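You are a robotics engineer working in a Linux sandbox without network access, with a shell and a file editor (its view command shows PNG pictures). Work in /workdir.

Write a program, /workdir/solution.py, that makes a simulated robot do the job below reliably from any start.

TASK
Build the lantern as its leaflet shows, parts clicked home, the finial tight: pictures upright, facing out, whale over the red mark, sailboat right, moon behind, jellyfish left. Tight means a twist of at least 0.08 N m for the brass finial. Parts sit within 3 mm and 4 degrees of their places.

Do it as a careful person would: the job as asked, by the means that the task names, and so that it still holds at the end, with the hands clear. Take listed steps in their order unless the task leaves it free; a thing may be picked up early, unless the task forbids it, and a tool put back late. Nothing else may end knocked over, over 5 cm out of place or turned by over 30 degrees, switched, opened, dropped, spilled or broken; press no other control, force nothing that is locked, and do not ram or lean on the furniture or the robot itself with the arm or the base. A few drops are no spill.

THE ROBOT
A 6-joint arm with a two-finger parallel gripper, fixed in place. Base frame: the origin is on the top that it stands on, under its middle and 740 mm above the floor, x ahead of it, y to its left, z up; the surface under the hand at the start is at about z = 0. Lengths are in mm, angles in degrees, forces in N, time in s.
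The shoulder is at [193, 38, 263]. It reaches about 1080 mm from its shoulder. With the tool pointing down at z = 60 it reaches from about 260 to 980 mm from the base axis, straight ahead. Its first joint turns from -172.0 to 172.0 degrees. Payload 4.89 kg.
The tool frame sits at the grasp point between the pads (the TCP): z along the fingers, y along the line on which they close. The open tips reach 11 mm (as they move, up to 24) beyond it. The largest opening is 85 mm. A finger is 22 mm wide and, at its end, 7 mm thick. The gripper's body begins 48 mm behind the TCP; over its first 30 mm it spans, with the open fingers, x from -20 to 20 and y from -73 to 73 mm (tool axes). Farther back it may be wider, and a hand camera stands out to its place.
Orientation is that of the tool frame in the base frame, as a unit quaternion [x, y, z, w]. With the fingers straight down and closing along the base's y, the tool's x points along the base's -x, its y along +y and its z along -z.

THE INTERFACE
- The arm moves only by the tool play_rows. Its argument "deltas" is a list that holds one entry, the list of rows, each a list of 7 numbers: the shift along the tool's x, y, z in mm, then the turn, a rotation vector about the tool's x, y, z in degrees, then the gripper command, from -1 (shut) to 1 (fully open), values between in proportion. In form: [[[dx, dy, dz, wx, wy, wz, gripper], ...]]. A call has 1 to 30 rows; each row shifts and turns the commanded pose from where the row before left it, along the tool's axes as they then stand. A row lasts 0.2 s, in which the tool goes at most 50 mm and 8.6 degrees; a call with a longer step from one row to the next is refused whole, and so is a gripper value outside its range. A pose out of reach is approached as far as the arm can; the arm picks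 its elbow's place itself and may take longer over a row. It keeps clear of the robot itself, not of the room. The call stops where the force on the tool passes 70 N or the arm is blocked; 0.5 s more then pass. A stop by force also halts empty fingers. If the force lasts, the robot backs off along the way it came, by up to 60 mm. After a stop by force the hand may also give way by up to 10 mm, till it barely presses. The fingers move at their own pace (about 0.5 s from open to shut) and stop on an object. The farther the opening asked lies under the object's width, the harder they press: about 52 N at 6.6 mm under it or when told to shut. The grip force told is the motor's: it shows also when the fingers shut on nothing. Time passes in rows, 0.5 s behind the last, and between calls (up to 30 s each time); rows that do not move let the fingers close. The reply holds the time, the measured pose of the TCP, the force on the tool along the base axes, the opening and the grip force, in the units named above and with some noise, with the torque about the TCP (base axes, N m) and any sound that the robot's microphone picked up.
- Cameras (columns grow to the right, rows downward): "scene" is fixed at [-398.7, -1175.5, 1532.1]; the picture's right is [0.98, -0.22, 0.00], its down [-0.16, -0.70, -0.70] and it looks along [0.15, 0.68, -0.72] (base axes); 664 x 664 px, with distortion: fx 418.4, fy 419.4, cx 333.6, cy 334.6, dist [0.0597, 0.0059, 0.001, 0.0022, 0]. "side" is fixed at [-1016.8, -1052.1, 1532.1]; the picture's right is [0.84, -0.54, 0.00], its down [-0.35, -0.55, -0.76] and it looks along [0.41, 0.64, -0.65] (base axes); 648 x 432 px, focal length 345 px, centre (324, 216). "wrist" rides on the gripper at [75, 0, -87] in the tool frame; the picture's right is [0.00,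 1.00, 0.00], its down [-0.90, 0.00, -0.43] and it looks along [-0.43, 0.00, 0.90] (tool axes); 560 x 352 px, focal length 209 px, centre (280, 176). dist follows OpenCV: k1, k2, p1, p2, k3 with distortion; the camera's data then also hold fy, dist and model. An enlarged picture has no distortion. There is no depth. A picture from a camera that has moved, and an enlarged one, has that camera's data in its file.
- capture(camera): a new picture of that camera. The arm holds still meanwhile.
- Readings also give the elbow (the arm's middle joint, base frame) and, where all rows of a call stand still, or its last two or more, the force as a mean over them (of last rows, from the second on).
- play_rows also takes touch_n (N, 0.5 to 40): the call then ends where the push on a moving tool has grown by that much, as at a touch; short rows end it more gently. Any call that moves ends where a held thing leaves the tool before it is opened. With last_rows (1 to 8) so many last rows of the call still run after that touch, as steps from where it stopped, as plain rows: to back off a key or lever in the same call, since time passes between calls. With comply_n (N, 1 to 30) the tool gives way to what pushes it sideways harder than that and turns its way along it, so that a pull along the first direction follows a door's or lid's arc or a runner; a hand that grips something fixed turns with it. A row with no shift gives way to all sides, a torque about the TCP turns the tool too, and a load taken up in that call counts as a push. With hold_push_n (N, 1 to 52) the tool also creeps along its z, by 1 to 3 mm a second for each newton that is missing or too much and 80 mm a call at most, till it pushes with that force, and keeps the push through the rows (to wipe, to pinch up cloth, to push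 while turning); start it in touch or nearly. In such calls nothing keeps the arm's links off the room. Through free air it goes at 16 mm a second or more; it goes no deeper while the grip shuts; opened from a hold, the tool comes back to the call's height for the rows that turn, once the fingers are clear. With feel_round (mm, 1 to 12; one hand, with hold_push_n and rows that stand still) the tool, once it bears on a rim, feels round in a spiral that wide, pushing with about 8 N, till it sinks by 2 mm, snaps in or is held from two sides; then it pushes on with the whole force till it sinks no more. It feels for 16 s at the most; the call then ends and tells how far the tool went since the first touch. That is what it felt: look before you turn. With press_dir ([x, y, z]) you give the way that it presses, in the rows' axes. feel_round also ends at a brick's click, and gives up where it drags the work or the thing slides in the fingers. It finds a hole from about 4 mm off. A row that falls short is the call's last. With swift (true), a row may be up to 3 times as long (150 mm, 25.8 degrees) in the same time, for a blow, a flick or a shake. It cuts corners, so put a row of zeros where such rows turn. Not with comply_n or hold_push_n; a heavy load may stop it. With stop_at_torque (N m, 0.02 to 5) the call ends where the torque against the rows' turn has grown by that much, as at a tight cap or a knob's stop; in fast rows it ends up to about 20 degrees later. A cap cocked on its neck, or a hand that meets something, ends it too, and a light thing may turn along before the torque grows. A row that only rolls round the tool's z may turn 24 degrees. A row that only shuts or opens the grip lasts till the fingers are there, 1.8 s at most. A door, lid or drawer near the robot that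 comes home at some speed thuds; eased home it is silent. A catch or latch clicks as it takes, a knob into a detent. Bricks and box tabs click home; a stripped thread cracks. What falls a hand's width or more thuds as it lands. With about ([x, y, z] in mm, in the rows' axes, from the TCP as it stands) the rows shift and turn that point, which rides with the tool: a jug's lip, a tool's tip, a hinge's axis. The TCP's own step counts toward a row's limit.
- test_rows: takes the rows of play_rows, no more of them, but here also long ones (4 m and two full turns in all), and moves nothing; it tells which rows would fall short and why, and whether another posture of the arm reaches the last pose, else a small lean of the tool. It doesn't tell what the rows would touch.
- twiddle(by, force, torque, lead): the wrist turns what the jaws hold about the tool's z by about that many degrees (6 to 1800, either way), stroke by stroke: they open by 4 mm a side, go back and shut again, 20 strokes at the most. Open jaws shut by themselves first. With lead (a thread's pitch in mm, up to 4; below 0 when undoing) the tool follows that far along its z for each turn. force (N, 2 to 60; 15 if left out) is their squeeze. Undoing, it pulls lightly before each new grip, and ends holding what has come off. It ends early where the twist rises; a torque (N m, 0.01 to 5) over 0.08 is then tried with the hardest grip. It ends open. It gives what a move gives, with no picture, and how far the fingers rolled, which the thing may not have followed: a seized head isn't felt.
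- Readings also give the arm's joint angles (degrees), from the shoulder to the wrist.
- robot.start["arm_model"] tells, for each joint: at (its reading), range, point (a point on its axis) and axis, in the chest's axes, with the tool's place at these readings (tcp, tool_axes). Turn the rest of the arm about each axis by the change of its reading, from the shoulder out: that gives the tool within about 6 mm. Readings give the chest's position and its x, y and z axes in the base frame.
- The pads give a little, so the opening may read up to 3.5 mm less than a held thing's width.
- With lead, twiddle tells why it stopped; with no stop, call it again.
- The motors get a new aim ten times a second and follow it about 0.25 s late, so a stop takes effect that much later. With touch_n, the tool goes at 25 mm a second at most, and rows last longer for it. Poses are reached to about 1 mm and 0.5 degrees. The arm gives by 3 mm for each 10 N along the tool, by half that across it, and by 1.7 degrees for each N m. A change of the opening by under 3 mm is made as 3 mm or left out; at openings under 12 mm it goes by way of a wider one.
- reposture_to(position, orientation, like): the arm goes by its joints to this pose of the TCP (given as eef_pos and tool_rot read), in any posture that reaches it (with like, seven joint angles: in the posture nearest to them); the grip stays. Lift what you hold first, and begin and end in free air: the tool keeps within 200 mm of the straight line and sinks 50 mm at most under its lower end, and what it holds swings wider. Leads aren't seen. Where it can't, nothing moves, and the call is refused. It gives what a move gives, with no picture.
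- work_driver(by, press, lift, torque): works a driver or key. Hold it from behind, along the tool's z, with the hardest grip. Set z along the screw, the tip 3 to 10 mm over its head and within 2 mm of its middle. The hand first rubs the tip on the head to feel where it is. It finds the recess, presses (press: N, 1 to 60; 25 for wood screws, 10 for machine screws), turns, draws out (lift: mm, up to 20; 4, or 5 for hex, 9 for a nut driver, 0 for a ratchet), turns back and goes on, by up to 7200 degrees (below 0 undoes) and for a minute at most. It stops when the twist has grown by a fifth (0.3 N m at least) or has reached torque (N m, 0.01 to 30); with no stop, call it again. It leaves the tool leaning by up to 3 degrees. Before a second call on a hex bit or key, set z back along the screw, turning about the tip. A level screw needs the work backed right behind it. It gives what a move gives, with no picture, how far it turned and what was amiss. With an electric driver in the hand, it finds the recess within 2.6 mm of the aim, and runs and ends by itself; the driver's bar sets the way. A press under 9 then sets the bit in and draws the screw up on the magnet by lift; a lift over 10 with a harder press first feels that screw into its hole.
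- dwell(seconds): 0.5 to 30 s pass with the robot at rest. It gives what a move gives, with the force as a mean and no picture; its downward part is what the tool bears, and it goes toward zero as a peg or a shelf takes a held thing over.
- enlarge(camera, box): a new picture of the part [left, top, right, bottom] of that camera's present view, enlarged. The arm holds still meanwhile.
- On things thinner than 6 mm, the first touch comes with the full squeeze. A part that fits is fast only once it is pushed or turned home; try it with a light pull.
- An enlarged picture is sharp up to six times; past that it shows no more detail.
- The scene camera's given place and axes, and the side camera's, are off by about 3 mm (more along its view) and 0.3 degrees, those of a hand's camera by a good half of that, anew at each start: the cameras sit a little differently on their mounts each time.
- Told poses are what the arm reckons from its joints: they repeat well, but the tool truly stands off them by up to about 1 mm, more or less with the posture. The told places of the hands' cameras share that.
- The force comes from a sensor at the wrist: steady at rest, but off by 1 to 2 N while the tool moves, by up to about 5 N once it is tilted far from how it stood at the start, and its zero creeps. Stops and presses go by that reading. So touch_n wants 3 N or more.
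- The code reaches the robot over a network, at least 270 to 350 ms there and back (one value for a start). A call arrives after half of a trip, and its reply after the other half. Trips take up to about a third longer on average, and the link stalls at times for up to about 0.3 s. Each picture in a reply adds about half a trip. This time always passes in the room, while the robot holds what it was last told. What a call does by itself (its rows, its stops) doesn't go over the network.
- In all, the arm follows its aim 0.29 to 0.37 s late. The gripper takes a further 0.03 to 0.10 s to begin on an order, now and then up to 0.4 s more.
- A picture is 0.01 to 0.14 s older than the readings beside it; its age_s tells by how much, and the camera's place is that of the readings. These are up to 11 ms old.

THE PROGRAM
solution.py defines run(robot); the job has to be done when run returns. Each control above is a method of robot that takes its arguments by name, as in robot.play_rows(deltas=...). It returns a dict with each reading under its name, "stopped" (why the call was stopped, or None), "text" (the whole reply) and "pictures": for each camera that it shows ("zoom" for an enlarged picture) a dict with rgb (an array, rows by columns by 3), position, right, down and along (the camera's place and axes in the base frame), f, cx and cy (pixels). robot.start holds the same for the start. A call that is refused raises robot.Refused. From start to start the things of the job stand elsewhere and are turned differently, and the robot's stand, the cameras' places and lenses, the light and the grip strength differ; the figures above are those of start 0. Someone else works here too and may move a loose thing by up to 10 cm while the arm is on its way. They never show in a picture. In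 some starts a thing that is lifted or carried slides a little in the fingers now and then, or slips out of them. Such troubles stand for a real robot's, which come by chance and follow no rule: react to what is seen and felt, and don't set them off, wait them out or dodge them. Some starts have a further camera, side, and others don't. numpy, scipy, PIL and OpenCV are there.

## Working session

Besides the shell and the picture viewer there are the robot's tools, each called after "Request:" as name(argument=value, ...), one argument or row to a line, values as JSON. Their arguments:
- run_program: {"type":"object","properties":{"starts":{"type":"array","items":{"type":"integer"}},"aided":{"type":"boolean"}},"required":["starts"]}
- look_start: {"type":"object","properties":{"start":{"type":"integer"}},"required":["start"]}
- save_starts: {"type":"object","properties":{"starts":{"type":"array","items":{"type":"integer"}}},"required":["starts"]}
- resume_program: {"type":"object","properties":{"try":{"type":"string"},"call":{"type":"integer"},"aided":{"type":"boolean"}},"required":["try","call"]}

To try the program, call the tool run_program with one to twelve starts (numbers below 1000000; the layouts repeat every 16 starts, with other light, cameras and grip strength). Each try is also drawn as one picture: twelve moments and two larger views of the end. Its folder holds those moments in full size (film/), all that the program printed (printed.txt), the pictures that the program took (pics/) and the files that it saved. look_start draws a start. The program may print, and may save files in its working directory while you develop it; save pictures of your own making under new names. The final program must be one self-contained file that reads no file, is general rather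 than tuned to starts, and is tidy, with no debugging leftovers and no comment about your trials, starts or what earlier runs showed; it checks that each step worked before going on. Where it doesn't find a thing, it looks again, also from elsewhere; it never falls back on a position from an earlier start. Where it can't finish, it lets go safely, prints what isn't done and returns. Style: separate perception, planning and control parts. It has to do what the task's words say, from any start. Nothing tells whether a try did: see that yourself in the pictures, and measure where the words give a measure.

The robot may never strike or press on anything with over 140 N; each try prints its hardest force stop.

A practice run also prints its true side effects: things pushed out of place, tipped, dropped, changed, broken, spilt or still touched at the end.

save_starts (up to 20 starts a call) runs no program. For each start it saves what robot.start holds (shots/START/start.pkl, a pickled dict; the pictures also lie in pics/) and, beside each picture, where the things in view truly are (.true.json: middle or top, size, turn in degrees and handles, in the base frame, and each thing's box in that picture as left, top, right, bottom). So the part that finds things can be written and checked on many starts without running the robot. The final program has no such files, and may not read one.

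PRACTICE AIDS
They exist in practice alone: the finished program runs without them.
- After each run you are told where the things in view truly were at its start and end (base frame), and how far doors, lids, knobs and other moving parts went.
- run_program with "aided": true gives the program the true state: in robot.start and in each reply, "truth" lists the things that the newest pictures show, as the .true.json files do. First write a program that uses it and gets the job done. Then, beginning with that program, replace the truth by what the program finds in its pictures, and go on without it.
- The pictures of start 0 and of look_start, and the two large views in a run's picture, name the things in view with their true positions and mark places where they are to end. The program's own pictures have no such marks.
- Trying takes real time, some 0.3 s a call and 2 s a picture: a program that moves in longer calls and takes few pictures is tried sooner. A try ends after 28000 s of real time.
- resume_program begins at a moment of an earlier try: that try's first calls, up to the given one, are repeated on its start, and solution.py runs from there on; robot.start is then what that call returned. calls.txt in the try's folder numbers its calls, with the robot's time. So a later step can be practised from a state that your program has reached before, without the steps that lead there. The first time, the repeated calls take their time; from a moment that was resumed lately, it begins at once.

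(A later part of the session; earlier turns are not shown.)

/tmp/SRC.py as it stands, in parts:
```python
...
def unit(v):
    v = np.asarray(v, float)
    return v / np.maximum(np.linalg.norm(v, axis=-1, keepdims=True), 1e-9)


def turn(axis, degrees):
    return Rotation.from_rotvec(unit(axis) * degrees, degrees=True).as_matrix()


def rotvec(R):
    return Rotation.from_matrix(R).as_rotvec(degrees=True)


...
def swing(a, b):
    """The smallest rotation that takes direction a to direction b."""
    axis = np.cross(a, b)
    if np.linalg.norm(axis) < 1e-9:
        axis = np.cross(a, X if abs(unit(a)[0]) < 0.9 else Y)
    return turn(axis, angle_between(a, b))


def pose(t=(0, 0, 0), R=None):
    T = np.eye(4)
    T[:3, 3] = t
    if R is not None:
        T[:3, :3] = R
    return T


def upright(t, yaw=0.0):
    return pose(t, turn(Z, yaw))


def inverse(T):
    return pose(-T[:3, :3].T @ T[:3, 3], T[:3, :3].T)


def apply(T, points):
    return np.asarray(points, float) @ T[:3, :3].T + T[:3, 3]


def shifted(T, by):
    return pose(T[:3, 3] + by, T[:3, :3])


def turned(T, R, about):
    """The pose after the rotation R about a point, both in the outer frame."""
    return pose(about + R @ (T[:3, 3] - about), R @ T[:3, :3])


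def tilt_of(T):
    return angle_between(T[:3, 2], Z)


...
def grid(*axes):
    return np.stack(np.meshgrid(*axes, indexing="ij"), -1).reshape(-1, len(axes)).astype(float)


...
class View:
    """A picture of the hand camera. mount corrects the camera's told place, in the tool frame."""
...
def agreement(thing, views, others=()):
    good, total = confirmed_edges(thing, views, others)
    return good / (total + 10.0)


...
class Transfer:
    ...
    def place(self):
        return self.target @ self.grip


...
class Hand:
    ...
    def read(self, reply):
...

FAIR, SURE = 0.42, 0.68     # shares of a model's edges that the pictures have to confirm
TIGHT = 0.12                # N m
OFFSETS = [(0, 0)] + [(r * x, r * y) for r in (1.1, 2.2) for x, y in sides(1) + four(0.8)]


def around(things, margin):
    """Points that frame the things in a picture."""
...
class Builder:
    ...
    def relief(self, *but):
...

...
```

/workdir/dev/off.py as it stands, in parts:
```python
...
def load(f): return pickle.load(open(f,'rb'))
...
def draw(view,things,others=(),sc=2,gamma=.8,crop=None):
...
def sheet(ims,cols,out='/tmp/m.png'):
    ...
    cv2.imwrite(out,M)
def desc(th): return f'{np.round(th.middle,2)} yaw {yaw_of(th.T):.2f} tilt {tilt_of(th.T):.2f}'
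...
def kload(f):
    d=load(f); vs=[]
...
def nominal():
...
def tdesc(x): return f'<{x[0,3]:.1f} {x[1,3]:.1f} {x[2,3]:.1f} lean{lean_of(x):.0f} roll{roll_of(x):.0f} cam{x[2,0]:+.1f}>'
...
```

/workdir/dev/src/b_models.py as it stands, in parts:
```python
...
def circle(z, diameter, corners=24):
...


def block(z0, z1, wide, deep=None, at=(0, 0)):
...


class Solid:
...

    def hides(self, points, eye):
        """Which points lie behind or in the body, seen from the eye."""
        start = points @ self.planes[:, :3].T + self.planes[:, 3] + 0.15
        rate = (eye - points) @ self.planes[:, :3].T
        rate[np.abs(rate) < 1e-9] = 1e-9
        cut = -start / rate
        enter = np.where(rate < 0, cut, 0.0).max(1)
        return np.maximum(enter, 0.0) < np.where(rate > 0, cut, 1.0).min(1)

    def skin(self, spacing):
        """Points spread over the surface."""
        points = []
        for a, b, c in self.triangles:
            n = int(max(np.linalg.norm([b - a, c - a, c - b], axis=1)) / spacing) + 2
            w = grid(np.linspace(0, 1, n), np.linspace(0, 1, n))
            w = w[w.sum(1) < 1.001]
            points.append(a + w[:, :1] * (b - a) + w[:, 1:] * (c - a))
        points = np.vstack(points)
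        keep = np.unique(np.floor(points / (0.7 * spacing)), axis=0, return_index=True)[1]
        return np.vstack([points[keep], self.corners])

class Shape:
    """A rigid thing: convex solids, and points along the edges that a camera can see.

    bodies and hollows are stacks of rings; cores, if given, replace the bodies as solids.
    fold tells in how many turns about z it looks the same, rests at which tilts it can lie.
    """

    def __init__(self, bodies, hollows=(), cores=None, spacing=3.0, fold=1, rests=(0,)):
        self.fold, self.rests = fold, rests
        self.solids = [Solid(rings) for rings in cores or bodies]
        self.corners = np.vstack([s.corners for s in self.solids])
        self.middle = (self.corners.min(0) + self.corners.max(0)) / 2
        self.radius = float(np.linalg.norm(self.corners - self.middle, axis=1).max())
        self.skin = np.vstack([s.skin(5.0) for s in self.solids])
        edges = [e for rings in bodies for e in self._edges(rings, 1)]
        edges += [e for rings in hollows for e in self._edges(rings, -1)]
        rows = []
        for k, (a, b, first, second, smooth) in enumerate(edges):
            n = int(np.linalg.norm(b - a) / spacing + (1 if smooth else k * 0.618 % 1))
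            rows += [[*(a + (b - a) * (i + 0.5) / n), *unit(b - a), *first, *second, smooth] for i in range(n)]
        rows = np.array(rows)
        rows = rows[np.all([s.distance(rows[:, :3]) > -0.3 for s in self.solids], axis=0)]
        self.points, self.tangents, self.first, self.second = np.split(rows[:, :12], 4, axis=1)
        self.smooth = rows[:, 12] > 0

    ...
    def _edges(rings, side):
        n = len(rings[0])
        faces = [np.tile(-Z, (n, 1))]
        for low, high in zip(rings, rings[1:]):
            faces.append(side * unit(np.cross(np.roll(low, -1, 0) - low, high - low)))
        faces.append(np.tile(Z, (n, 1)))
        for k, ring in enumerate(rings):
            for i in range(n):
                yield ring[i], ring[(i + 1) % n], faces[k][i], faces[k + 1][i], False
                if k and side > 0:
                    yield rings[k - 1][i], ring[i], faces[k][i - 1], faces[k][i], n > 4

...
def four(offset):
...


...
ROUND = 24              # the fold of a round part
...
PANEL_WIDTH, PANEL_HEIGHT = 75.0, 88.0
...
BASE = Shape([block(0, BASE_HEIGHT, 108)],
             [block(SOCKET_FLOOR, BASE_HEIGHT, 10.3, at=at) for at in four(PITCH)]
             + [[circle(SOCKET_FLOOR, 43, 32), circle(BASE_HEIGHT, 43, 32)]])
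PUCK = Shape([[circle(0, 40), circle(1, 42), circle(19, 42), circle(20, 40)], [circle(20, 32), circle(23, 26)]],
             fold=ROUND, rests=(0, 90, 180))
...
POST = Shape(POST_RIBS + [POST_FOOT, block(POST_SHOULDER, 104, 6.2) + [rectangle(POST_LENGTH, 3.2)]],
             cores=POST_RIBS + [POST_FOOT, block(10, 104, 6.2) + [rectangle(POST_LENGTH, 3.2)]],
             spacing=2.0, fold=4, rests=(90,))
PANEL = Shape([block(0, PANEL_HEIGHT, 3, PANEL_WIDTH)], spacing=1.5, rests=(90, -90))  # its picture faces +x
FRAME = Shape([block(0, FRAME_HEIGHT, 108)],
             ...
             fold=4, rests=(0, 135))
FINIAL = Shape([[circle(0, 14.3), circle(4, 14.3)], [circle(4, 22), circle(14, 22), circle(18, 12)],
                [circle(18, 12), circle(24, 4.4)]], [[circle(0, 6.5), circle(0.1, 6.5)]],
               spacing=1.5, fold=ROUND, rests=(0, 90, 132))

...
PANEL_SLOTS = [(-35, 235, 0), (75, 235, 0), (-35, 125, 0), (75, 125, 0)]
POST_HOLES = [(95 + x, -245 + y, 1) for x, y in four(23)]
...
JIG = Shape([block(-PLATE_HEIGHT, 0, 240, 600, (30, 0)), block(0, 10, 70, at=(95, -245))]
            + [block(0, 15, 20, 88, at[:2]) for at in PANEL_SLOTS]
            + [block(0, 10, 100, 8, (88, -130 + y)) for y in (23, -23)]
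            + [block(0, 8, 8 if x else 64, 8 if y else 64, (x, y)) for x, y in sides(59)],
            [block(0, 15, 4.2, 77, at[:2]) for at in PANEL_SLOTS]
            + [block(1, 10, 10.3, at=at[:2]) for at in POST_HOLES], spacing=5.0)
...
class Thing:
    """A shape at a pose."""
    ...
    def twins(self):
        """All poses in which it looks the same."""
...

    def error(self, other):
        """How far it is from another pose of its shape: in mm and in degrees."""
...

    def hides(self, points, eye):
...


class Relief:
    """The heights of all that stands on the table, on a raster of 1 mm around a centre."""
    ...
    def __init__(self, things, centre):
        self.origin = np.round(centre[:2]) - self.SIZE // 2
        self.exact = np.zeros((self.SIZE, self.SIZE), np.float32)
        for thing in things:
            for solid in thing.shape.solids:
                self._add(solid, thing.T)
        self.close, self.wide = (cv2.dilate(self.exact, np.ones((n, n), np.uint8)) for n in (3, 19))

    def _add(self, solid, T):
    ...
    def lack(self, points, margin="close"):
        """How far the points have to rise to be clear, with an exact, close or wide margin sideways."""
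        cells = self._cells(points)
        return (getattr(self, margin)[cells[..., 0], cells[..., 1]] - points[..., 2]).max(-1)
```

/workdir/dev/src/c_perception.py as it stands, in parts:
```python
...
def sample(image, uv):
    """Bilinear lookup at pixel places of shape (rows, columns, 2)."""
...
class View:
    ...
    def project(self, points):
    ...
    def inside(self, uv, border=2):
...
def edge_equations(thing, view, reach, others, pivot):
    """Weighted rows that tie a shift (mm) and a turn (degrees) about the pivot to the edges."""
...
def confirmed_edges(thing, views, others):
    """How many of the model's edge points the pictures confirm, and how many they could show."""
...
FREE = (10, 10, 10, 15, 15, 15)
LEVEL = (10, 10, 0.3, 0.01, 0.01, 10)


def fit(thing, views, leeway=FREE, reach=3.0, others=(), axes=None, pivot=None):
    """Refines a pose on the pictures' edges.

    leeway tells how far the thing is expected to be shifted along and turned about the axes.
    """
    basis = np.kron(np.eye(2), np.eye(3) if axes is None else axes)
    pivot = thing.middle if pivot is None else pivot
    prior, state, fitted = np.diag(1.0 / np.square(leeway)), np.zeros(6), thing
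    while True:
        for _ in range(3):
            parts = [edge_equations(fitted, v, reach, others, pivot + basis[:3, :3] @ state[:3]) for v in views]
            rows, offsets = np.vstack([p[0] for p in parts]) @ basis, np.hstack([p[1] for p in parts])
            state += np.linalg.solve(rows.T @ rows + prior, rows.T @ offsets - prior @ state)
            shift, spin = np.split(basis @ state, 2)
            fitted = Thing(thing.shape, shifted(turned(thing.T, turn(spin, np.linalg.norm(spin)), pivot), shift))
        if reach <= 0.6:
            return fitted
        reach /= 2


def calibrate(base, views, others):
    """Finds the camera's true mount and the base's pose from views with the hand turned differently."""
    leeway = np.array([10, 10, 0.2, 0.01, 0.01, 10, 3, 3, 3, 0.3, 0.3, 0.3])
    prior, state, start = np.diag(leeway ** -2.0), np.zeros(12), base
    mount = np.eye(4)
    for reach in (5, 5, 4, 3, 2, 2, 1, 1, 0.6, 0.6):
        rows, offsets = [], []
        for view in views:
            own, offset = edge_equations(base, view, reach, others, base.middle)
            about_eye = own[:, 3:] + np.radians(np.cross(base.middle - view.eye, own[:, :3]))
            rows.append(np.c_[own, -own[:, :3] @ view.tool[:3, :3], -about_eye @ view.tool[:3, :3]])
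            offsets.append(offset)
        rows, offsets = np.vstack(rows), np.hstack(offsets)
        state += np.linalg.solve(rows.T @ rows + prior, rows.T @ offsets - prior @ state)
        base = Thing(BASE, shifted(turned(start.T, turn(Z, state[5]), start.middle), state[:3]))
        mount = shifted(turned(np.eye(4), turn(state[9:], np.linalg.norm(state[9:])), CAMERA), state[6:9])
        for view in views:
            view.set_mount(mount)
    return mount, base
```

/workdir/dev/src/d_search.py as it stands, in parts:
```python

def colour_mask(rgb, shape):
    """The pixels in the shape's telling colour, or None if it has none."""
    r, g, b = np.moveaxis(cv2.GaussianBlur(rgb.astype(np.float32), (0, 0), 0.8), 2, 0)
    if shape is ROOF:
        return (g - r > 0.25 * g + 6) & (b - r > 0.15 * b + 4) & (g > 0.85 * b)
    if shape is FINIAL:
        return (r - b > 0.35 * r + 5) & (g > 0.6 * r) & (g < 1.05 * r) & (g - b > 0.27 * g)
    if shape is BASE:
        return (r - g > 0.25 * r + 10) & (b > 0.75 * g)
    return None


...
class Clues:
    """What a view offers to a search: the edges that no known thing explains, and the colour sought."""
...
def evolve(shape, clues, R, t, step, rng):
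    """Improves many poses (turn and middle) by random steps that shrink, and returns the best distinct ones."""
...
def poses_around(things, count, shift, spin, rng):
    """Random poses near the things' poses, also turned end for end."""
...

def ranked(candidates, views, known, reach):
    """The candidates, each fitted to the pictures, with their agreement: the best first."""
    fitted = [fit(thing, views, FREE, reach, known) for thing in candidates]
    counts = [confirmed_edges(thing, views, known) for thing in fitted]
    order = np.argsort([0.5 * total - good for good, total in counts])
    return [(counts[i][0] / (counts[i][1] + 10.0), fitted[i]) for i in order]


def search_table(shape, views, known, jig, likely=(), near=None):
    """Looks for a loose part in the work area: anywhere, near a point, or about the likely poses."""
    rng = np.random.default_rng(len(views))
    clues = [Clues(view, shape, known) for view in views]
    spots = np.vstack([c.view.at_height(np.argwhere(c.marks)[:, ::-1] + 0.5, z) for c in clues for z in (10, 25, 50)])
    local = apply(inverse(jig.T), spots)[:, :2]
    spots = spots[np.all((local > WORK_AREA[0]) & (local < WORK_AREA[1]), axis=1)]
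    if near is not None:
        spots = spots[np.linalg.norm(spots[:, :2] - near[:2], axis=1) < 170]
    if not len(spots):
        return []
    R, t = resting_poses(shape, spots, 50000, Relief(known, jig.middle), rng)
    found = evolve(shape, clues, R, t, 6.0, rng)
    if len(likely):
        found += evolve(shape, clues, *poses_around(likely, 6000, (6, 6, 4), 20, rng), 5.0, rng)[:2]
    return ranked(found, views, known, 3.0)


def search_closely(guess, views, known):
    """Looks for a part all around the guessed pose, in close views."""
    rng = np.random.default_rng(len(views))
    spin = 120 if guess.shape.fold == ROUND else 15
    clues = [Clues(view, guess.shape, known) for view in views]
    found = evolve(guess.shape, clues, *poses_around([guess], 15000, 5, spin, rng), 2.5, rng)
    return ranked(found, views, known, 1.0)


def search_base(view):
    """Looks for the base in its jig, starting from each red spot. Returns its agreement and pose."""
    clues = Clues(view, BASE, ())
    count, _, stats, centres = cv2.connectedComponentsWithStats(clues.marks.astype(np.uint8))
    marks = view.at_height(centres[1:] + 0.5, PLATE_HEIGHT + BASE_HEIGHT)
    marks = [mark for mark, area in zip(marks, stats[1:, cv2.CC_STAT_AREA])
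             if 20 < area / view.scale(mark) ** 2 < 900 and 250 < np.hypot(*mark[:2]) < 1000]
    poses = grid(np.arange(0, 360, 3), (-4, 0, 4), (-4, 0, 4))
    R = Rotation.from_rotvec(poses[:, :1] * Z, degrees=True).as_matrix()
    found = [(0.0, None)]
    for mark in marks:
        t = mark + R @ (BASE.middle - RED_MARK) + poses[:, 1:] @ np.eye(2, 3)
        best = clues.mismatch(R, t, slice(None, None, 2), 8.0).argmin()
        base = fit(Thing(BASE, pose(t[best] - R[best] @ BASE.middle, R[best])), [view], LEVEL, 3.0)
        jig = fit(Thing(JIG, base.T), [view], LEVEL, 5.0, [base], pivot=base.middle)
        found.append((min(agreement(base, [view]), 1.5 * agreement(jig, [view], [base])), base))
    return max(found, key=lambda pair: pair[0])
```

```bash
cd /workdir/dev; cp -r src /workdir/dev/src_v1; python3 - <<'EOF'
import re
p='/workdir/dev/src/b_models.py'; s=open(p).read()
s=s.replace('''    fold tells in how many turns about z it looks the same, rests at which tilts it can lie.
    """

    def __init__(self, bodies, hollows=(), cores=None, spacing=3.0, fold=1, rests=(0,)):''','''    fold tells in how many turns about z it looks the same, rests at which tilts it can lie.
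    The edge points lie spacing apart, but each edge gets at least the least number of them.
    """

    def __init__(self, bodies, hollows=(), cores=None, spacing=3.0, least=0, fold=1, rests=(0,)):''')
s=s.replace('''            n = int(np.linalg.norm(b - a) / spacing + (1 if smooth else k * 0.618 % 1))
''','''            n = max(least, int(np.linalg.norm(b - a) / spacing + (1 if smooth else k * 0.618 % 1)))
''')
s=s.replace('''                yield ring[i], ring[(i + 1) % n], faces[k][i], faces[k + 1][i], False
''','''                below, above = faces[k][i], faces[k + 1][i]
                yield ring[i], ring[(i + 1) % n], below, above, n > 4 and below @ above > 0.9
''')
s=s.replace('''PANEL = Shape([block(0, PANEL_HEIGHT, 3, PANEL_WIDTH)], spacing=1.5, rests=(90, -90))  # its picture faces +x''',
'''PANEL = Shape([block(0, PANEL_HEIGHT, 3, PANEL_WIDTH)], spacing=2.0, least=6, rests=(90, -90))  # picture on +x''')
s=s.replace('''FINIAL = Shape([[circle(0, 14.3), circle(4, 14.3)], [circle(4, 22), circle(14, 22), circle(18, 12)],
                [circle(18, 12), circle(24, 4.4)]], [[circle(0, 6.5), circle(0.1, 6.5)]],
               spacing=1.5, fold=ROUND, rests=(0, 90, 132))''','''FINIAL_COLLAR = [circle(0, 14.3), circle(4, 14.3)]
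FINIAL_HEAD = [circle(4, 22), circle(14, 22), circle(18, 12), circle(24, 4.4)]
FINIAL = Shape([FINIAL_COLLAR, FINIAL_HEAD], [[circle(0, 6.5), circle(0.1, 6.5)]],
               cores=[FINIAL_COLLAR, FINIAL_HEAD[:3], FINIAL_HEAD[2:]], spacing=1.2, fold=ROUND, rests=(0, 86, 132))''')
s=s.replace('''    def hides(self, points, eye):
        back = inverse(self.T)
        points, eye = apply(back, points), apply(back, eye)
        return np.any([s.hides(points, eye) for s in self.shape.solids], axis=0)


''','''    def hides(self, points, eye):
        back = inverse(self.T)
        points, eye = apply(back, points), apply(back, eye)
        return np.any([s.hides(points, eye) for s in self.shape.solids], axis=0)

    def levelled(self):
        """The same thing; if it is round, with its y axis made level."""
        if self.shape.fold != ROUND:
            return self
        z = self.T[:3, 2]
        y = unit(np.cross(Z, z)) if 1 < tilt_of(self.T) < 179 else unit(np.cross(z, X))
        return Thing(self.shape, pose(self.T[:3, 3], np.c_[np.cross(y, z), y, z]))

    def at_rest(self, relief):
        """The thing in the nearest attitude in which it can lie on a level surface, set down on the relief."""
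        ups = [T[:3, :3] @ turn(Y, -tilt) @ Z for T in self.levelled().twins() for tilt in self.shape.rests]
        T = turned(self.T, swing(max(ups, key=lambda up: up[2]), Z), self.middle)
        return Thing(self.shape, shifted(T, relief.lack(apply(T, self.shape.skin), "inner") * Z))

''')
s=s.replace('''        self.close, self.wide = (cv2.dilate(self.exact, np.ones((n, n), np.uint8)) for n in (3, 19))
''','''        self.inner = cv2.erode(self.exact, np.ones((5, 5), np.uint8))
        self.close, self.wide = (cv2.dilate(self.exact, np.ones((n, n), np.uint8)) for n in (3, 19))
''')
s=s.replace('''with an exact, close or wide margin sideways."""''','''with an inner, exact, close or wide margin sideways."""''')
open(p,'w').write(s)

p='/workdir/dev/src/c_perception.py'; s=open(p).read()
a=s.index('def fit(thing'); b=s.index('def calibrate')
s=s[:a]+'''def fit_together(things, views, leeway=FREE, reach=3.0, others=(), axes=None, pivot=None):
    """The motion that brings the things, as one body, onto the pictures' edges.

    leeway tells how far they are expected to be shifted along and turned about the axes.
    """
    basis = np.kron(np.eye(2), np.eye(3) if axes is None else axes)
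    pivot = things[0].middle if pivot is None else pivot
    prior, state, motion = np.diag(1.0 / np.square(leeway)), np.zeros(6), np.eye(4)
    while True:
        for _ in range(3):
            moved = [thing.moved(motion) for thing in things]
            parts = [edge_equations(thing, view, reach, [*others, *(m for m in moved if m is not thing)],
                                    apply(motion, pivot)) for thing in moved for view in views]
            rows, offsets = np.vstack([p[0] for p in parts]) @ basis, np.hstack([p[1] for p in parts])
            state += np.linalg.solve(rows.T @ rows + prior, rows.T @ offsets - prior @ state)
            shift, spin = np.split(basis @ state, 2)
            motion = shifted(turned(np.eye(4), turn(spin, np.linalg.norm(spin)), pivot), shift)
        if reach <= 0.6:
            return motion
        reach /= 2


def fit(thing, views, *settings, **named):
    """Refines a pose on the pictures' edges."""
    return thing.moved(fit_together([thing], views, *settings, **named))


'''+s[b:]
s=s.replace('''LEVEL = (10, 10, 0.3, 0.01, 0.01, 10)
''','''LEVEL = (10, 10, 0.3, 0.01, 0.01, 10)
PLACED = (1, 1, 0.3, 0.03, 0.03, 0.7)
''')
open(p,'w').write(s)

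p='/workdir/dev/src/d_search.py'; s=open(p).read()
a=s.index('def ranked'); b=s.index('def search_table')
s=s[:a]+'''def ranked(candidates, views, known, favoured=()):
    """The candidates with their agreement, the best first. The favoured ones need less evidence."""
    rated = []
    for thing in [*candidates, *favoured]:
        good, total = confirmed_edges(thing, views, known)
        rated.append((good - (0.28 if thing in favoured else 0.35) * total, good / (total + 10.0), thing))
    return [entry[1:] for entry in sorted(rated, key=lambda entry: -entry[0])]


'''+s[b:]
s=s.replace('''    return ranked(found, views, known, 3.0)
''','''    return ranked([fit(thing, views, FREE, 3.0, known) for thing in found], views, known)
''')
a=s.index('def search_closely'); b=s.index('def search_base')
s=s[:a]+'''def search_closely(guess, views, known):
    """Poses all around the guessed one that fit the close views."""
    rng = np.random.default_rng(len(views))
    spin = 120 if guess.shape.fold == ROUND else 15
    clues = [Clues(view, guess.shape, known) for view in views]
    found = evolve(guess.shape, clues, *poses_around([guess], 15000, 5, spin, rng), 2.5, rng)
    return [fit(thing, views, FREE, 1.0, known) for thing in found]


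def measure(guess, views, known, relief, places):
    """The agreement and pose of a part near the guess. Poses in one of the places or at rest are favoured."""
    def best(free):
        resting = [fit(thing.at_rest(relief), views, LEVEL, 2.0, known) for thing in free]
        return ranked(free, views, known, placed + resting)[0]

    placed = [fit(place, views, PLACED, 1.2, known) for place in places if place.error(guess)[0] < 15]
    free = [fit(guess, views, FREE, 2.4, known)]
    score, part = best(free)
    if part not in placed and (score < SURE or tilt_of(part.T) > 8 or guess.shape.fold == ROUND):
        score, part = best(free + search_closely(guess, views, known))
    return score, part


def measure_held(held, view, others):
    """The pose of a held part, which may have slid along the pads or turned between them."""
    axes, pads = view.tool[:3, :3], apply(view.tool, (0, 0, 16))
    kept = fit(held, [view], (0.3, 0.7, 0.3, 0.3, 0.2, 0.3), 1.2, others, axes, pads)
    slid = []
    for dx, dz, spin in [(0, 0, 0), (0, 4, 0), (0, 8, 0), (3, 0, 0), (-3, 0, 0), (0, 0, 4), (0, 0, -4),
                         (0, 3, 9), (0, 3, -9)]:
        start = shifted(turned(kept.T, turn(axes[:, 1], spin), pads), axes @ (dx, 0, dz))
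        slid.append(fit(Thing(held.shape, start), [view], (3, 0.5, 3, 0.3, 5, 0.3), 2.4, others, axes, pads))
    return ranked(slid, [view], others, [kept])[0]


'''+s[b:]
s=s.replace('''


def colour_mask''','''

FAIR, SURE = 0.42, 0.68     # shares of a model's edges that the pictures have to confirm


def colour_mask''',1) if s.startswith('\n\n\ndef colour_mask') else '\n\nFAIR, SURE = 0.42, 0.68     # shares of a model\'s edges that the pictures have to confirm\n'+s
open(p,'w').write(s)

open('/workdir/dev/src/e_pictures.py','w').write('''

PICTURE_NAMES = ("whale", "sailboat", "moon", "jellyfish")
PICTURE_SKETCHES = """
.................... .................... #################### ....................
.................... .................... #################### ....................
.................... ..........+......... #################### ........+##+........
.................... ..........++........ ######+..########### ......+######+......
....+.+.+........... ..........+#........ #####+..############ .....+########+.....
.....+++............ .........++#+....... ####+...#####+###### .....##########+....
......+...........+. ........+++##....... ####...+############ ....############....
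......+.........+##. ........+++##+...... ###+...+############ ....############....
......+.........+#+. .......+++####...... ###+...+############ ....############....
....+#####++....+#+. .......+++####...... ###+....########+### .....+.+.+.+..+.....
...##########...##.. ......+++++###+..... ###+....+########### .....+.+.+.+..+.....
..################.. ......+++++####..... ###+.....########### .....+.+.+.+..+.....
.+##.#############.. .....++++++####+.... ####......+######### ....+..+.+..+.+.....
.+###############+.. .....++++++#####.... ####+..........+#### ....+..+.+..+.+.....
..#############+.... ....+++++++#####+... #####+........+##### ....+..+..+.+..+....
...##########+...... ....+++++++##++++... #######......####### ....+..+..+.+..+....
.....+####++........ .......++++++....... #################### ....+..+..+.+.+.....
.................... ...##############+.. ##+################# .....+..+.+.+.+.....
.................... ...+#############... #################### .....+..+.+.+.+.....
..+++....+++....+++. ....############+... #################### .....+..+.+.+.+.....
#################### +++++###########++++ #################### .....+.+.+.+..+.....
#################### ++++++++++++++++++++ ###++++++##++++++### .....+.+.+.+..+.....
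#################### ++++++++++++++++++++ ++++++++++++++++++++ .....+.+.+.+........
#################### ++++++++++++++++++++ ++++++++++++++++++++ ....................
"""
PICTURES = {name: np.array([[{"#": 0.0, "+": 0.45, ".": 1.0}[c] for c in row.split()[k]]
                            for row in PICTURE_SKETCHES.split("\\n") if row])
            for k, name in enumerate(PICTURE_NAMES)}


def panel_face(panel, view, known):
    """The brightness of the panel's +x face on the sketches' raster, and which of its cells can be seen."""
    rows, columns = PICTURES["whale"].shape
    cells = grid(np.linspace(PANEL_HEIGHT - 4, 4, 2 * rows), np.linspace(-33.5, 33.5, 2 * columns))
    points = apply(panel.T, np.c_[np.full(len(cells), 1.5), cells[:, 1], cells[:, 0]])
    uv = view.project(points)
    seen = view.inside(uv) & (unit(view.eye - points) @ panel.T[:3, 0] > 0.2)
    for solid in view.fingers:
        seen &= ~solid.hides(apply(inverse(view.tool), points), apply(inverse(view.tool), view.eye))
    for thing in known:
        seen &= ~thing.hides(points, view.eye)
    grey = sample(cv2.GaussianBlur(view.rgb.mean(2).astype(np.float32), (0, 0), 0.8), uv.reshape(2 * rows, -1, 2))
    return np.log(grey.reshape(rows, 2, columns, 2).mean((1, 3)) + 5), seen.reshape(rows, 2, columns, 2).all((1, 3))


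def likeness(brightness, seen, sketch):
    """The correlation of a face with a sketch, with slow changes of the light taken out of both."""
    def detail(image):
        mean, weight = (cv2.GaussianBlur(a * seen, (0, 0), 3.5) for a in (image.astype(float), 1.0))
        return unit((image - mean / (weight + 1e-9))[seen])
    return float(detail(brightness) @ detail(sketch)) if seen.mean() > 0.3 else 0.0


def read_panel(panel, views, known, expected):
    """Tells a panel's picture and its pose, with the picture upright on the +x face.

    If no picture shows, the name is None and the pose is the one most like the expected one.
    """
    turns = [np.eye(3), turn(X, 180), turn(Y, 180), turn(Z, 180)]
    options = [Thing(PANEL, panel.T @ turned(np.eye(4), R, PANEL.middle)) for R in turns]
    faces = [(option, panel_face(option, view, known)) for option in options for view in views]
    score, name, best = max(((likeness(*face, sketch), name, option) for option, face in faces
                             for name, sketch in PICTURES.items()), key=lambda entry: entry[0])
    note("read", score, name)  # DEV
    if score > 0.55:
        return name, best
    shown = [max(face[1].mean() for other, face in faces if other is option) > 0.6 for option in options]
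    return None, min(zip(shown, options), key=lambda pair: (pair[0], pair[1].error(expected)[1]))[1]
''')
EOF
cat > /tmp/v4.py <<'EOF'
exec(open('/workdir/dev/off.py').read())
def note(*a): print('   ',*[round(x,2) if isinstance(x,float) else x for x in a],end='')
for f in sorted(glob.glob('/workdir/runs/011_start*/k*examine*panel*.pkl')):
    vs,th,kn,tr=kload(f); print(f[-38:],end='')
    n,p=read_panel(th,vs,kn,th)
    turns = [np.eye(3), turn(X, 180), turn(Y, 180), turn(Z, 180)]
    sc=sorted([(round(likeness(*panel_face(Thing(PANEL, th.T @ turned(np.eye(4), R, PANEL.middle)),v,kn),sk),2),nm) for R in turns for v in vs for nm,sk in PICTURES.items()])[::-1]
    print(' ',desc(p),sc[1:3])
jig,P=nominal()
for f in sorted(glob.glob('/workdir/runs/01[01]_start*/k*examine*.pkl')):
    if not any(k in f for k in ('finial','puck','post_3','sailboat','roof','frame')): continue
    vs,th,kn,tr=kload(f); t0=time.time()
    base=[k for k in kn if k.shape is BASE][0]; j=[k for k in kn if k.shape is JIG][0]
    places={POST:[Thing(POST,base.T@pose((*a,8))) for a in four(41)]+[Thing(POST,j.T@pose(h)) for h in POST_HOLES],
      PANEL:[Thing(PANEL,j.T@pose(h)) for h in PANEL_SLOTS]+[Thing(PANEL,base.T@upright(turn(Z,y)@(41,0,18),y)) for y in (0,90,180,270)],PUCK:[Thing(PUCK,base.T@pose((0,0,8)))]}.get(th.shape,[])
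    s,p=measure(th,vs,kn,Relief(kn,j.middle),places)
    key=f.split('examine_')[1].split('.')[0].split('_'); key=[k for k in key if k in('finial','puck','post','panel','roof','frame')][0]
    t=min([t for t in tr if key in t['name']],key=lambda t:np.linalg.norm(p.middle-t['centre']),default=None)
    print(f[14:],f'{s:.2f}',desc(p),'|',t and (t['centre'],t['tilt']),f'{time.time()-t0:.1f}s')
EOF
python3 /tmp/v4.py
```

```text
ns/011_start0/k023_examine_panel_1.pkl    read 0.85 whale  [ 200.68 -254.32   53.35] yaw 179.99 tilt 0.30 [(0.36, 'whale'), (0.19, 'sailboat')]
11_start0/k024_examine_whale_panel.pkl    read 0.9 whale  [ 200.66 -254.63   53.  ] yaw -180.00 tilt 0.09 [(0.36, 'whale'), (0.19, 'sailboat')]
ns/011_start2/k035_examine_panel_1.pkl    read 0.91 whale  [ 199.74 -255.85   53.44] yaw -179.80 tilt 0.13 [(0.36, 'whale'), (0.16, 'sailboat')]
11_start2/k036_examine_whale_panel.pkl    read 0.94 whale  [ 199.87 -255.79   53.37] yaw -179.79 tilt 0.34 [(0.35, 'whale'), (0.16, 'sailboat')]
11_start2/k043_examine_whale_panel.pkl    read 0.85 whale  [ 193.11 -491.38   72.09] yaw -179.16 tilt 0.11 [(0.26, 'whale'), (0.22, 'moon')]
ns/011_start2/k044_examine_panel_2.pkl    read 0.91 jellyfish  [ 310.45 -255.77   53.5 ] yaw -179.80 tilt 1.10 [(0.22, 'sailboat'), (0.21, 'moon')]
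ns/011_start2/k045_examine_panel_3.pkl    read 0.8 moon  [ 200.2  -365.47   53.5 ] yaw -179.76 tilt 0.41 [(0.17, 'sailboat'), (0.17, 'moon')]
ns/011_start2/k046_examine_panel_4.pkl    read 0.9 sailboat  [ 310.46 -365.64   53.81] yaw -179.78 tilt 1.06 [(0.17, 'jellyfish'), (0.13, 'jellyfish')]
start2/k047_examine_sailboat_panel.pkl    read 0.91 sailboat  [ 310.73 -365.82   53.68] yaw -179.81 tilt 1.06 [(0.17, 'jellyfish'), (0.14, 'jellyfish')]
start2/k050_examine_sailboat_panel.pkl    read 0.17 moon  [ 235.16 -532.42   69.62] yaw -89.32 tilt 3.04 [(0.15, 'whale'), (0.14, 'sailboat')]
011_start2/k051_examine_moon_panel.pkl    read 0.8 moon  [ 199.86 -365.62   53.62] yaw -179.79 tilt 0.16 [(0.17, 'sailboat'), (0.16, 'moon')]
011_start2/k054_examine_moon_panel.pkl    read 0.9 moon  [ 275.66 -490.65   73.73] yaw 0.91 tilt 0.28 [(0.28, 'moon'), (0.09, 'sailboat')]
tart2/k055_examine_jellyfish_panel.pkl    read 0.91 jellyfish  [ 310.44 -255.74   53.63] yaw -179.81 tilt 1.15 [(0.22, 'sailboat'), (0.21, 'moon')]
tart2/k058_examine_jellyfish_panel.pkl    read 0.77 jellyfish  [ 233.9  -450.52   71.65] yaw 91.11 tilt 0.76 [(0.26, 'moon'), (0.2, 'moon')]
011_start0/k003_examine_LED_puck.pkl 0.85 [ 179.21 -593.49   20.39] yaw 131.52 tilt 0.00 | ([178.0, -594.0, 21.0], 0) 3.8s
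011_start0/k006_examine_LED_puck.pkl 0.73 [ 236.03 -488.87   28.14] yaw -0.10 tilt 0.04 | ([235.0, -489.0, 28.0], 0) 0.3s
011_start0/k015_examine_post_3.pkl 0.86 [ 308.32 -711.59   62.88] yaw 0.05 tilt 0.01 | ([307.0, -712.0, 63.0], 0) 0.6s
011_start0/k018_examine_post_3.pkl 0.85 [ 194.24 -447.68   70.12] yaw -0.11 tilt 0.06 | ([193.0, -448.0, 70.0], 0) 0.5s
011_start2/k003_examine_LED_puck.pkl 0.82 [ 133.76 -490.79   17.54] yaw -24.90 tilt 18.44 | ([134.0, -490.0, 17.0], 20) 3.5s
011_start2/k004_examine_LED_puck.pkl 0.73 [ 134.13 -490.68   17.57] yaw -24.82 tilt 19.74 | ([134.0, -490.0, 17.0], 20) 4.1s
011_start2/k007_examine_LED_puck.pkl 0.77 [ 104.98 -491.43   11.73] yaw -177.30 tilt 0.00 | ([105.0, -490.0, 12.0], 0) 5.4s
011_start2/k010_examine_LED_puck.pkl 0.57 [ 233.86 -490.29   28.6 ] yaw 0.14 tilt 0.11 | ([234.0, -489.0, 28.0], 0) 0.2s
011_start2/k019_examine_post_3.pkl 0.80 [ 306.85 -712.42   64.66] yaw 0.31 tilt 0.12 | ([307.0, -712.0, 63.0], 0) 0.6s
011_start2/k023_examine_post_3.pkl 0.70 [ 192.84 -449.14   70.68] yaw -1.22 tilt 0.40 | ([193.0, -448.0, 70.0], 0) 0.7s
011_start2/k024_examine_post_3.pkl 0.67 [ 192.96 -449.15   70.79] yaw -1.37 tilt 0.49 | ([193.0, -448.0, 70.0], 0) 0.7s
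011_start2/k025_examine_post_3.pkl 0.61 [ 192.94 -449.26   70.62] yaw -1.47 tilt 0.54 | ([193.0, -448.0, 70.0], 0) 0.6s
011_start2/k026_examine_post_3.pkl 0.64 [ 193.03 -449.49   70.29] yaw -1.46 tilt 0.44 | ([193.0, -449.0, 70.0], 0) 0.6s
011_start2/k029_examine_post_3.pkl 0.57 [ 192.62 -449.19   70.72] yaw -0.29 tilt 0.50 | ([193.0, -448.0, 70.0], 0) 0.4s
011_start2/k047_examine_sailboat_panel.pkl 0.75 [ 310.74 -365.83   53.68] yaw -179.81 tilt 1.06 | ([310.0, -365.0, 53.0], 0) 0.3s
011_start2/k050_examine_sailboat_panel.pkl 0.76 [ 235.27 -531.03   71.87] yaw -89.27 tilt 0.35 | ([235.0, -530.0, 71.0], 0) 0.3s
011_start2/k059_examine_top_frame.pkl 0.77 [ 323.02 -621.19   23.78] yaw 0.18 tilt 0.00 | ([323.0, -620.0, 24.0], 0) 0.4s
011_start2/k064_examine_top_frame.pkl 0.78 [ 233.76 -490.3   121.03] yaw 0.89 tilt 0.06 | ([234.0, -489.0, 121.0], 0) 0.4s
011_start2/k065_examine_roof.pkl 0.71 [ 131.21 -765.71   39.17] yaw 77.61 tilt 11.52 | ([132.0, -765.0, 38.0], 12) 5.2s
011_start2/k068_examine_roof.pkl 0.56 [ 233.45 -490.2   150.42] yaw 90.60 tilt 0.00 | ([234.0, -489.0, 149.0], 0) 4.9s
011_start2/k069_examine_finial.pkl 0.66 [ 237.77 -602.79   21.08] yaw -76.75 tilt 0.00 | ([238.0, -602.0, 21.0], 0) 5.5s
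011_start2/k071_examine_finial.pkl 0.70 [ 237.58 -602.61   21.11] yaw -151.61 tilt 0.00 | ([238.0, -602.0, 21.0], 0) 6.1s
011_start2/k073_examine_finial.pkl 0.73 [ 237.82 -602.2    20.96] yaw -154.81 tilt 0.00 | ([238.0, -602.0, 21.0], 0) 4.0s
011_start2/k076_examine_finial.pkl 0.75 [ 232.19 -603.5    20.98] yaw -92.92 tilt 0.00 | ([233.0, -603.0, 21.0], 0) 4.3s
011_start2/k079_examine_finial.pkl 0.75 [ 204.65 -622.72   21.05] yaw -166.73 tilt 0.00 | ([205.0, -622.0, 21.0], 0) 3.5s
011_start2/k082_examine_finial.pkl 0.69 [ 233.56 -490.89  184.12] yaw -33.42 tilt 0.29 | ([234.0, -490.0, 183.0], 0) 3.6s
```

```bash
cd /workdir/dev; cat > /tmp/v5.py <<'EOF'
exec(open('/workdir/dev/off.py').read())
for s in range(0,16,3):
    d=load(f'/workdir/shots/{s}/start.pkl'); p=d['pictures']['wrist']
    v=View(p,pose(d['eef_pos'],Rotation.from_quat(d['tool_rot']).as_matrix()),85,np.eye(4))
    c=inverse(v.tool)@v.told; print(s,np.round(c[:3,3],2),np.round(rotvec(c[:3,:3]),2),v.focal,v.centre,d['tool_rot'],p['along'],p['position'])
for f in sorted(glob.glob('/workdir/runs/011_start2/k*hold*.pkl'))[::2]:
    vs,th,kn,tr=kload(f); v=vs[0]; c=inverse(v.tool)@v.told; print(f[-13:],np.round(c[:3,3],2),np.round(rotvec(c[:3,:3]),2))
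vs,th,kn,tr=kload('/workdir/runs/011_start2/k047_examine_sailboat_panel.pkl')
j=[k for k in kn if k.shape is JIG][0]
pl=fit(Thing(PANEL,j.T@pose(PANEL_SLOTS[3])),vs,PLACED,1.2,kn); print(desc(pl),agreement(pl,vs,kn))
sheet([draw(v,[t],kn,sc=1.5) for t in (th,pl) for v in vs],2)
EOF
python3 /tmp/v5.py && echo ok
```

```text
0 [ 74.5   0.7 -88. ] [-19.97 -20.06  88.39] 208.6 [280. 176.] [0.0, 1.0, 0.0, 0.0] [ 0.4308 -0.001  -0.9024] [ 253.  -441.6  417.2]
3 [ 76.4   0.5 -88. ] [-19.96 -20.07  88.41] 208.6 [280. 176.] [0.0, 1.0, 0.0, 0.0] [ 0.4308 -0.0013 -0.9024] [ 357.6 -228.2  423.4]
6 [ 75.5  -1.2 -88.2] [-20.02 -20.01  88.33] 208.6 [280. 176.] [0.0, 1.0, 0.0, 0.0] [ 4.309e-01  2.000e-04 -9.024e-01] [ 369.7 -130.7  390.8]
9 [ 75.4    0.95 -88.2 ] [-19.88 -19.96  88.38] 208.6 [280. 176.] [-0.001, 1.0, 0.0, 0.0] [ 0.429  -0.     -0.9033] [-265.5 -751.5  374. ]
12 [ 74.5  -0.2 -87.9] [-20.04 -19.98  88.47] 208.6 [280. 176.] [0.0, 1.0, 0.0, 0.0] [ 4.307e-01  3.000e-04 -9.025e-01] [ 224.3 -329.9  365.5]
15 [ 74.45   0.82 -88.1 ] [-20.13 -20.05  88.43] 208.6 [280. 176.] [-0.002, 1.0, -0.001, -0.002] [ 4.287e-01  5.000e-04 -9.034e-01] [ 262.1 -355.8  405.1]
k006_hold.pkl [ 75.57  -0.94 -87.68] [-19.98 -20.09  88.36]
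k013_hold.pkl [ 75.16  -0.7  -88.2 ] [-19.94 -20.01  88.31]
k021_hold.pkl [ 75.21  -0.8  -88.2 ] [-19.94 -20.05  88.37]
k028_hold.pkl [ 74.03  -0.47 -87.9 ] [-20.06 -19.94  88.29]
k033_hold.pkl [ 75.18  -0.44 -88.17] [-19.99 -20.01  88.42]
k039_hold.pkl [ 73.7   -0.28 -88.29] [-19.96 -19.91  88.36]
k041_hold.pkl [ 74.13  -0.51 -88.08] [-20.13 -19.98  88.37]
k049_hold.pkl [ 75.53  -1.05 -87.76] [-19.93 -19.99  88.35]
k057_hold.pkl [ 74.7    0.94 -87.91] [-20.04 -19.93  88.29]
k062_hold.pkl [ 75.5   -1.16 -88.17] [-19.96 -19.97  88.4 ]
k067_hold.pkl [ 75.17  -0.87 -88.3 ] [-20.02 -19.98  88.38]
k078_hold.pkl [ 75.56  -0.52 -88.49] [-19.89 -19.95  88.3 ]
[ 309.95 -365.71   53.62] yaw 0.29 tilt 0.00 0.6368563685636857
ok
```

```bash
cd /workdir/dev; cat > /tmp/v6.py <<'EOF'
exec(open('/workdir/dev/off.py').read())
np.set_printoptions(suppress=True,linewidth=160)
for run in ('011_start0','011_start2','010_start4'):
    rows=[]
    for f in sorted(glob.glob(f'/workdir/runs/{run}/k*.pkl')):
        if 'examine' in f or 'calib' in f or 'surv' in f or 'hold' in f or 'pick' in f:
            for v in load(f)['views']: rows.append((v['tool'],v['told'],f.split('/')[-1][:12],v['f']))
    A=np.vstack([np.c_[np.eye(3),T[:3,:3]] for T,_,_,_ in rows]); b=np.hstack([C[:3,3]-T[:3,3] for T,C,_,_ in rows])
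    x=np.linalg.lstsq(np.vstack([A,[[0,0,.3,0,0,0]]]),np.r_[b,0],rcond=None)[0]; r=(b-A@x).reshape(-1,3)
    print(run,len(rows),'world',x[:3].round(2),'tool',x[3:].round(2),'rms',r.std(0).round(2),'max',np.abs(r).max(0).round(2))
    print([ (rows[i][2],r[i].round(1).tolist()) for i in np.argsort(-np.abs(r).max(1))[:6]])
    print(grep:=[l for l in open(f'/workdir/runs/{run}/log.txt') if l.startswith('mount')])
    if run=='011_start2':
        for (T,C,n,f),rr in list(zip(rows,r))[:22]: print(n,tdesc(T),(rr+x[:3]).round(2))
EOF
python3 /tmp/v6.py
```

```text
011_start0 60 world [0.57 0.66 0.54] tool [ 75.06   0.04 -87.45] rms [0.27 0.31 0.24] max [0.84 0.88 0.53]
[('k010_examine', [0.2, 0.9, 0.3]), ('k019_examine', [-0.8, -0.2, -0.5]), ('k023_examine', [0.7, -0.1, 0.2]), ('k003_examine', [0.3, -0.7, 0.0]), ('k002_survey.', [-0.2, 0.7, -0.2]), ('k026_hold.pk', [-0.1, -0.7, 0.0])]
['mount (1.44 -0.31 -1.57) (0.00 -0.23 -0.04)\n']
011_start2 125 world [-0.34 -0.94  1.02] tool [ 75.02   0.03 -87.  ] rms [0.21 0.25 0.24] max [0.8  0.76 0.78]
[('k068_examine', [0.8, -0.3, 0.8]), ('k064_examine', [0.4, 0.8, -0.1]), ('k001_calibra', [0.7, -0.5, -0.1]), ('k025_examine', [-0.1, 0.7, 0.0]), ('k074_pick_fi', [-0.2, 0.3, -0.6]), ('k035_examine', [-0.6, 0.2, 0.4])]
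['mount (1.86 -1.12 0.71) (0.14 -0.05 -0.09)\n']
k001_calibra <269.9 -601.0 238.5 lean0 roll-83 cam+0.0> [-0.18 -0.48  0.51]
k001_calibra <239.2 -508.7 153.7 lean0 roll5 cam-0.0> [-0.51 -1.19  1.02]
k001_calibra <206.3 -601.6 238.1 lean0 roll91 cam+0.0> [ 0.33 -1.45  0.9 ]
k001_calibra <219.0 -488.9 154.3 lean0 roll93 cam+0.0> [-0.17 -1.15  0.6 ]
k001_calibra <258.0 -489.6 153.6 lean0 roll-83 cam+0.0> [-0.53 -0.96  1.1 ]
k002_survey. <198.0 -489.3 250.3 lean0 roll-90 cam+0.0> [-0.25 -1.23  1.35]
k002_survey. <199.1 -319.3 250.6 lean0 roll-89 cam-0.0> [-0.33 -1.16  1.21]
k002_survey. <219.3 -749.1 250.4 lean0 roll-88 cam+0.0> [-0.53 -0.98  0.7 ]
k003_examine <179.3 -567.2 77.6 lean0 roll-92 cam+0.0> [-0.63 -0.53  1.1 ]
k003_examine <175.5 -410.3 86.3 lean0 roll-93 cam-0.0> [-0.26 -1.31  1.26]
k004_examine <176.1 -411.0 87.7 lean0 roll-93 cam+0.0> [-0.48 -0.83  0.9 ]
k004_examine <177.4 -566.5 77.8 lean0 roll-92 cam+0.0> [-0.35 -0.83  0.85]
k005_pick_LE <125.9 -490.4 82.6 lean8 roll-103 cam-0.1> [-0.38 -0.96  1.33]
k006_hold.pk <108.3 -491.7 47.4 lean12 roll-95 cam+0.2> [-0.39 -0.97  0.78]
k007_examine <147.8 -415.6 74.3 lean0 roll-97 cam-0.0> [-0.21 -1.23  1.05]
k007_examine <147.7 -566.8 74.0 lean0 roll-95 cam-0.0> [-0.11 -0.61  0.76]
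k008_pick_LE <104.7 -491.5 77.8 lean0 roll-56 cam-0.0> [-0.08 -0.83  1.28]
k009_hold.pk <234.9 -491.8 73.3 lean0 roll-40 cam-0.0> [-0.2  -1.28  0.72]
k010_examine <266.4 -387.5 140.0 lean0 roll-80 cam-0.0> [-0.18 -1.1   1.01]
k010_examine <267.5 -594.5 139.6 lean0 roll-83 cam+0.0> [-0.23 -0.56  0.71]
k011_examine <392.0 -622.9 150.2 lean0 roll-73 cam-0.0> [-0.41 -0.78  1.05]
k011_examine <391.7 -801.5 151.0 lean0 roll-76 cam-0.0> [-0.33 -0.9   1.21]Traceback (most recent call last):
  File "/tmp/v6.py", line 8, in <module>
    A=np.vstack([np.c_[np.eye(3),T[:3,:3]] for T,_,_,_ in rows]); b=np.hstack([C[:3,3]-T[:3,3] for T,C,_,_ in rows])
    return _nx.concatenate(arrs, 0, dtype=dtype, casting=casting)
           ~~~~~~~~~~~~~~~^^^^^^^^^^^^^^^^^^^^^^^^^^^^^^^^^^^^^^^
ValueError: need at least one array to concatenate
```

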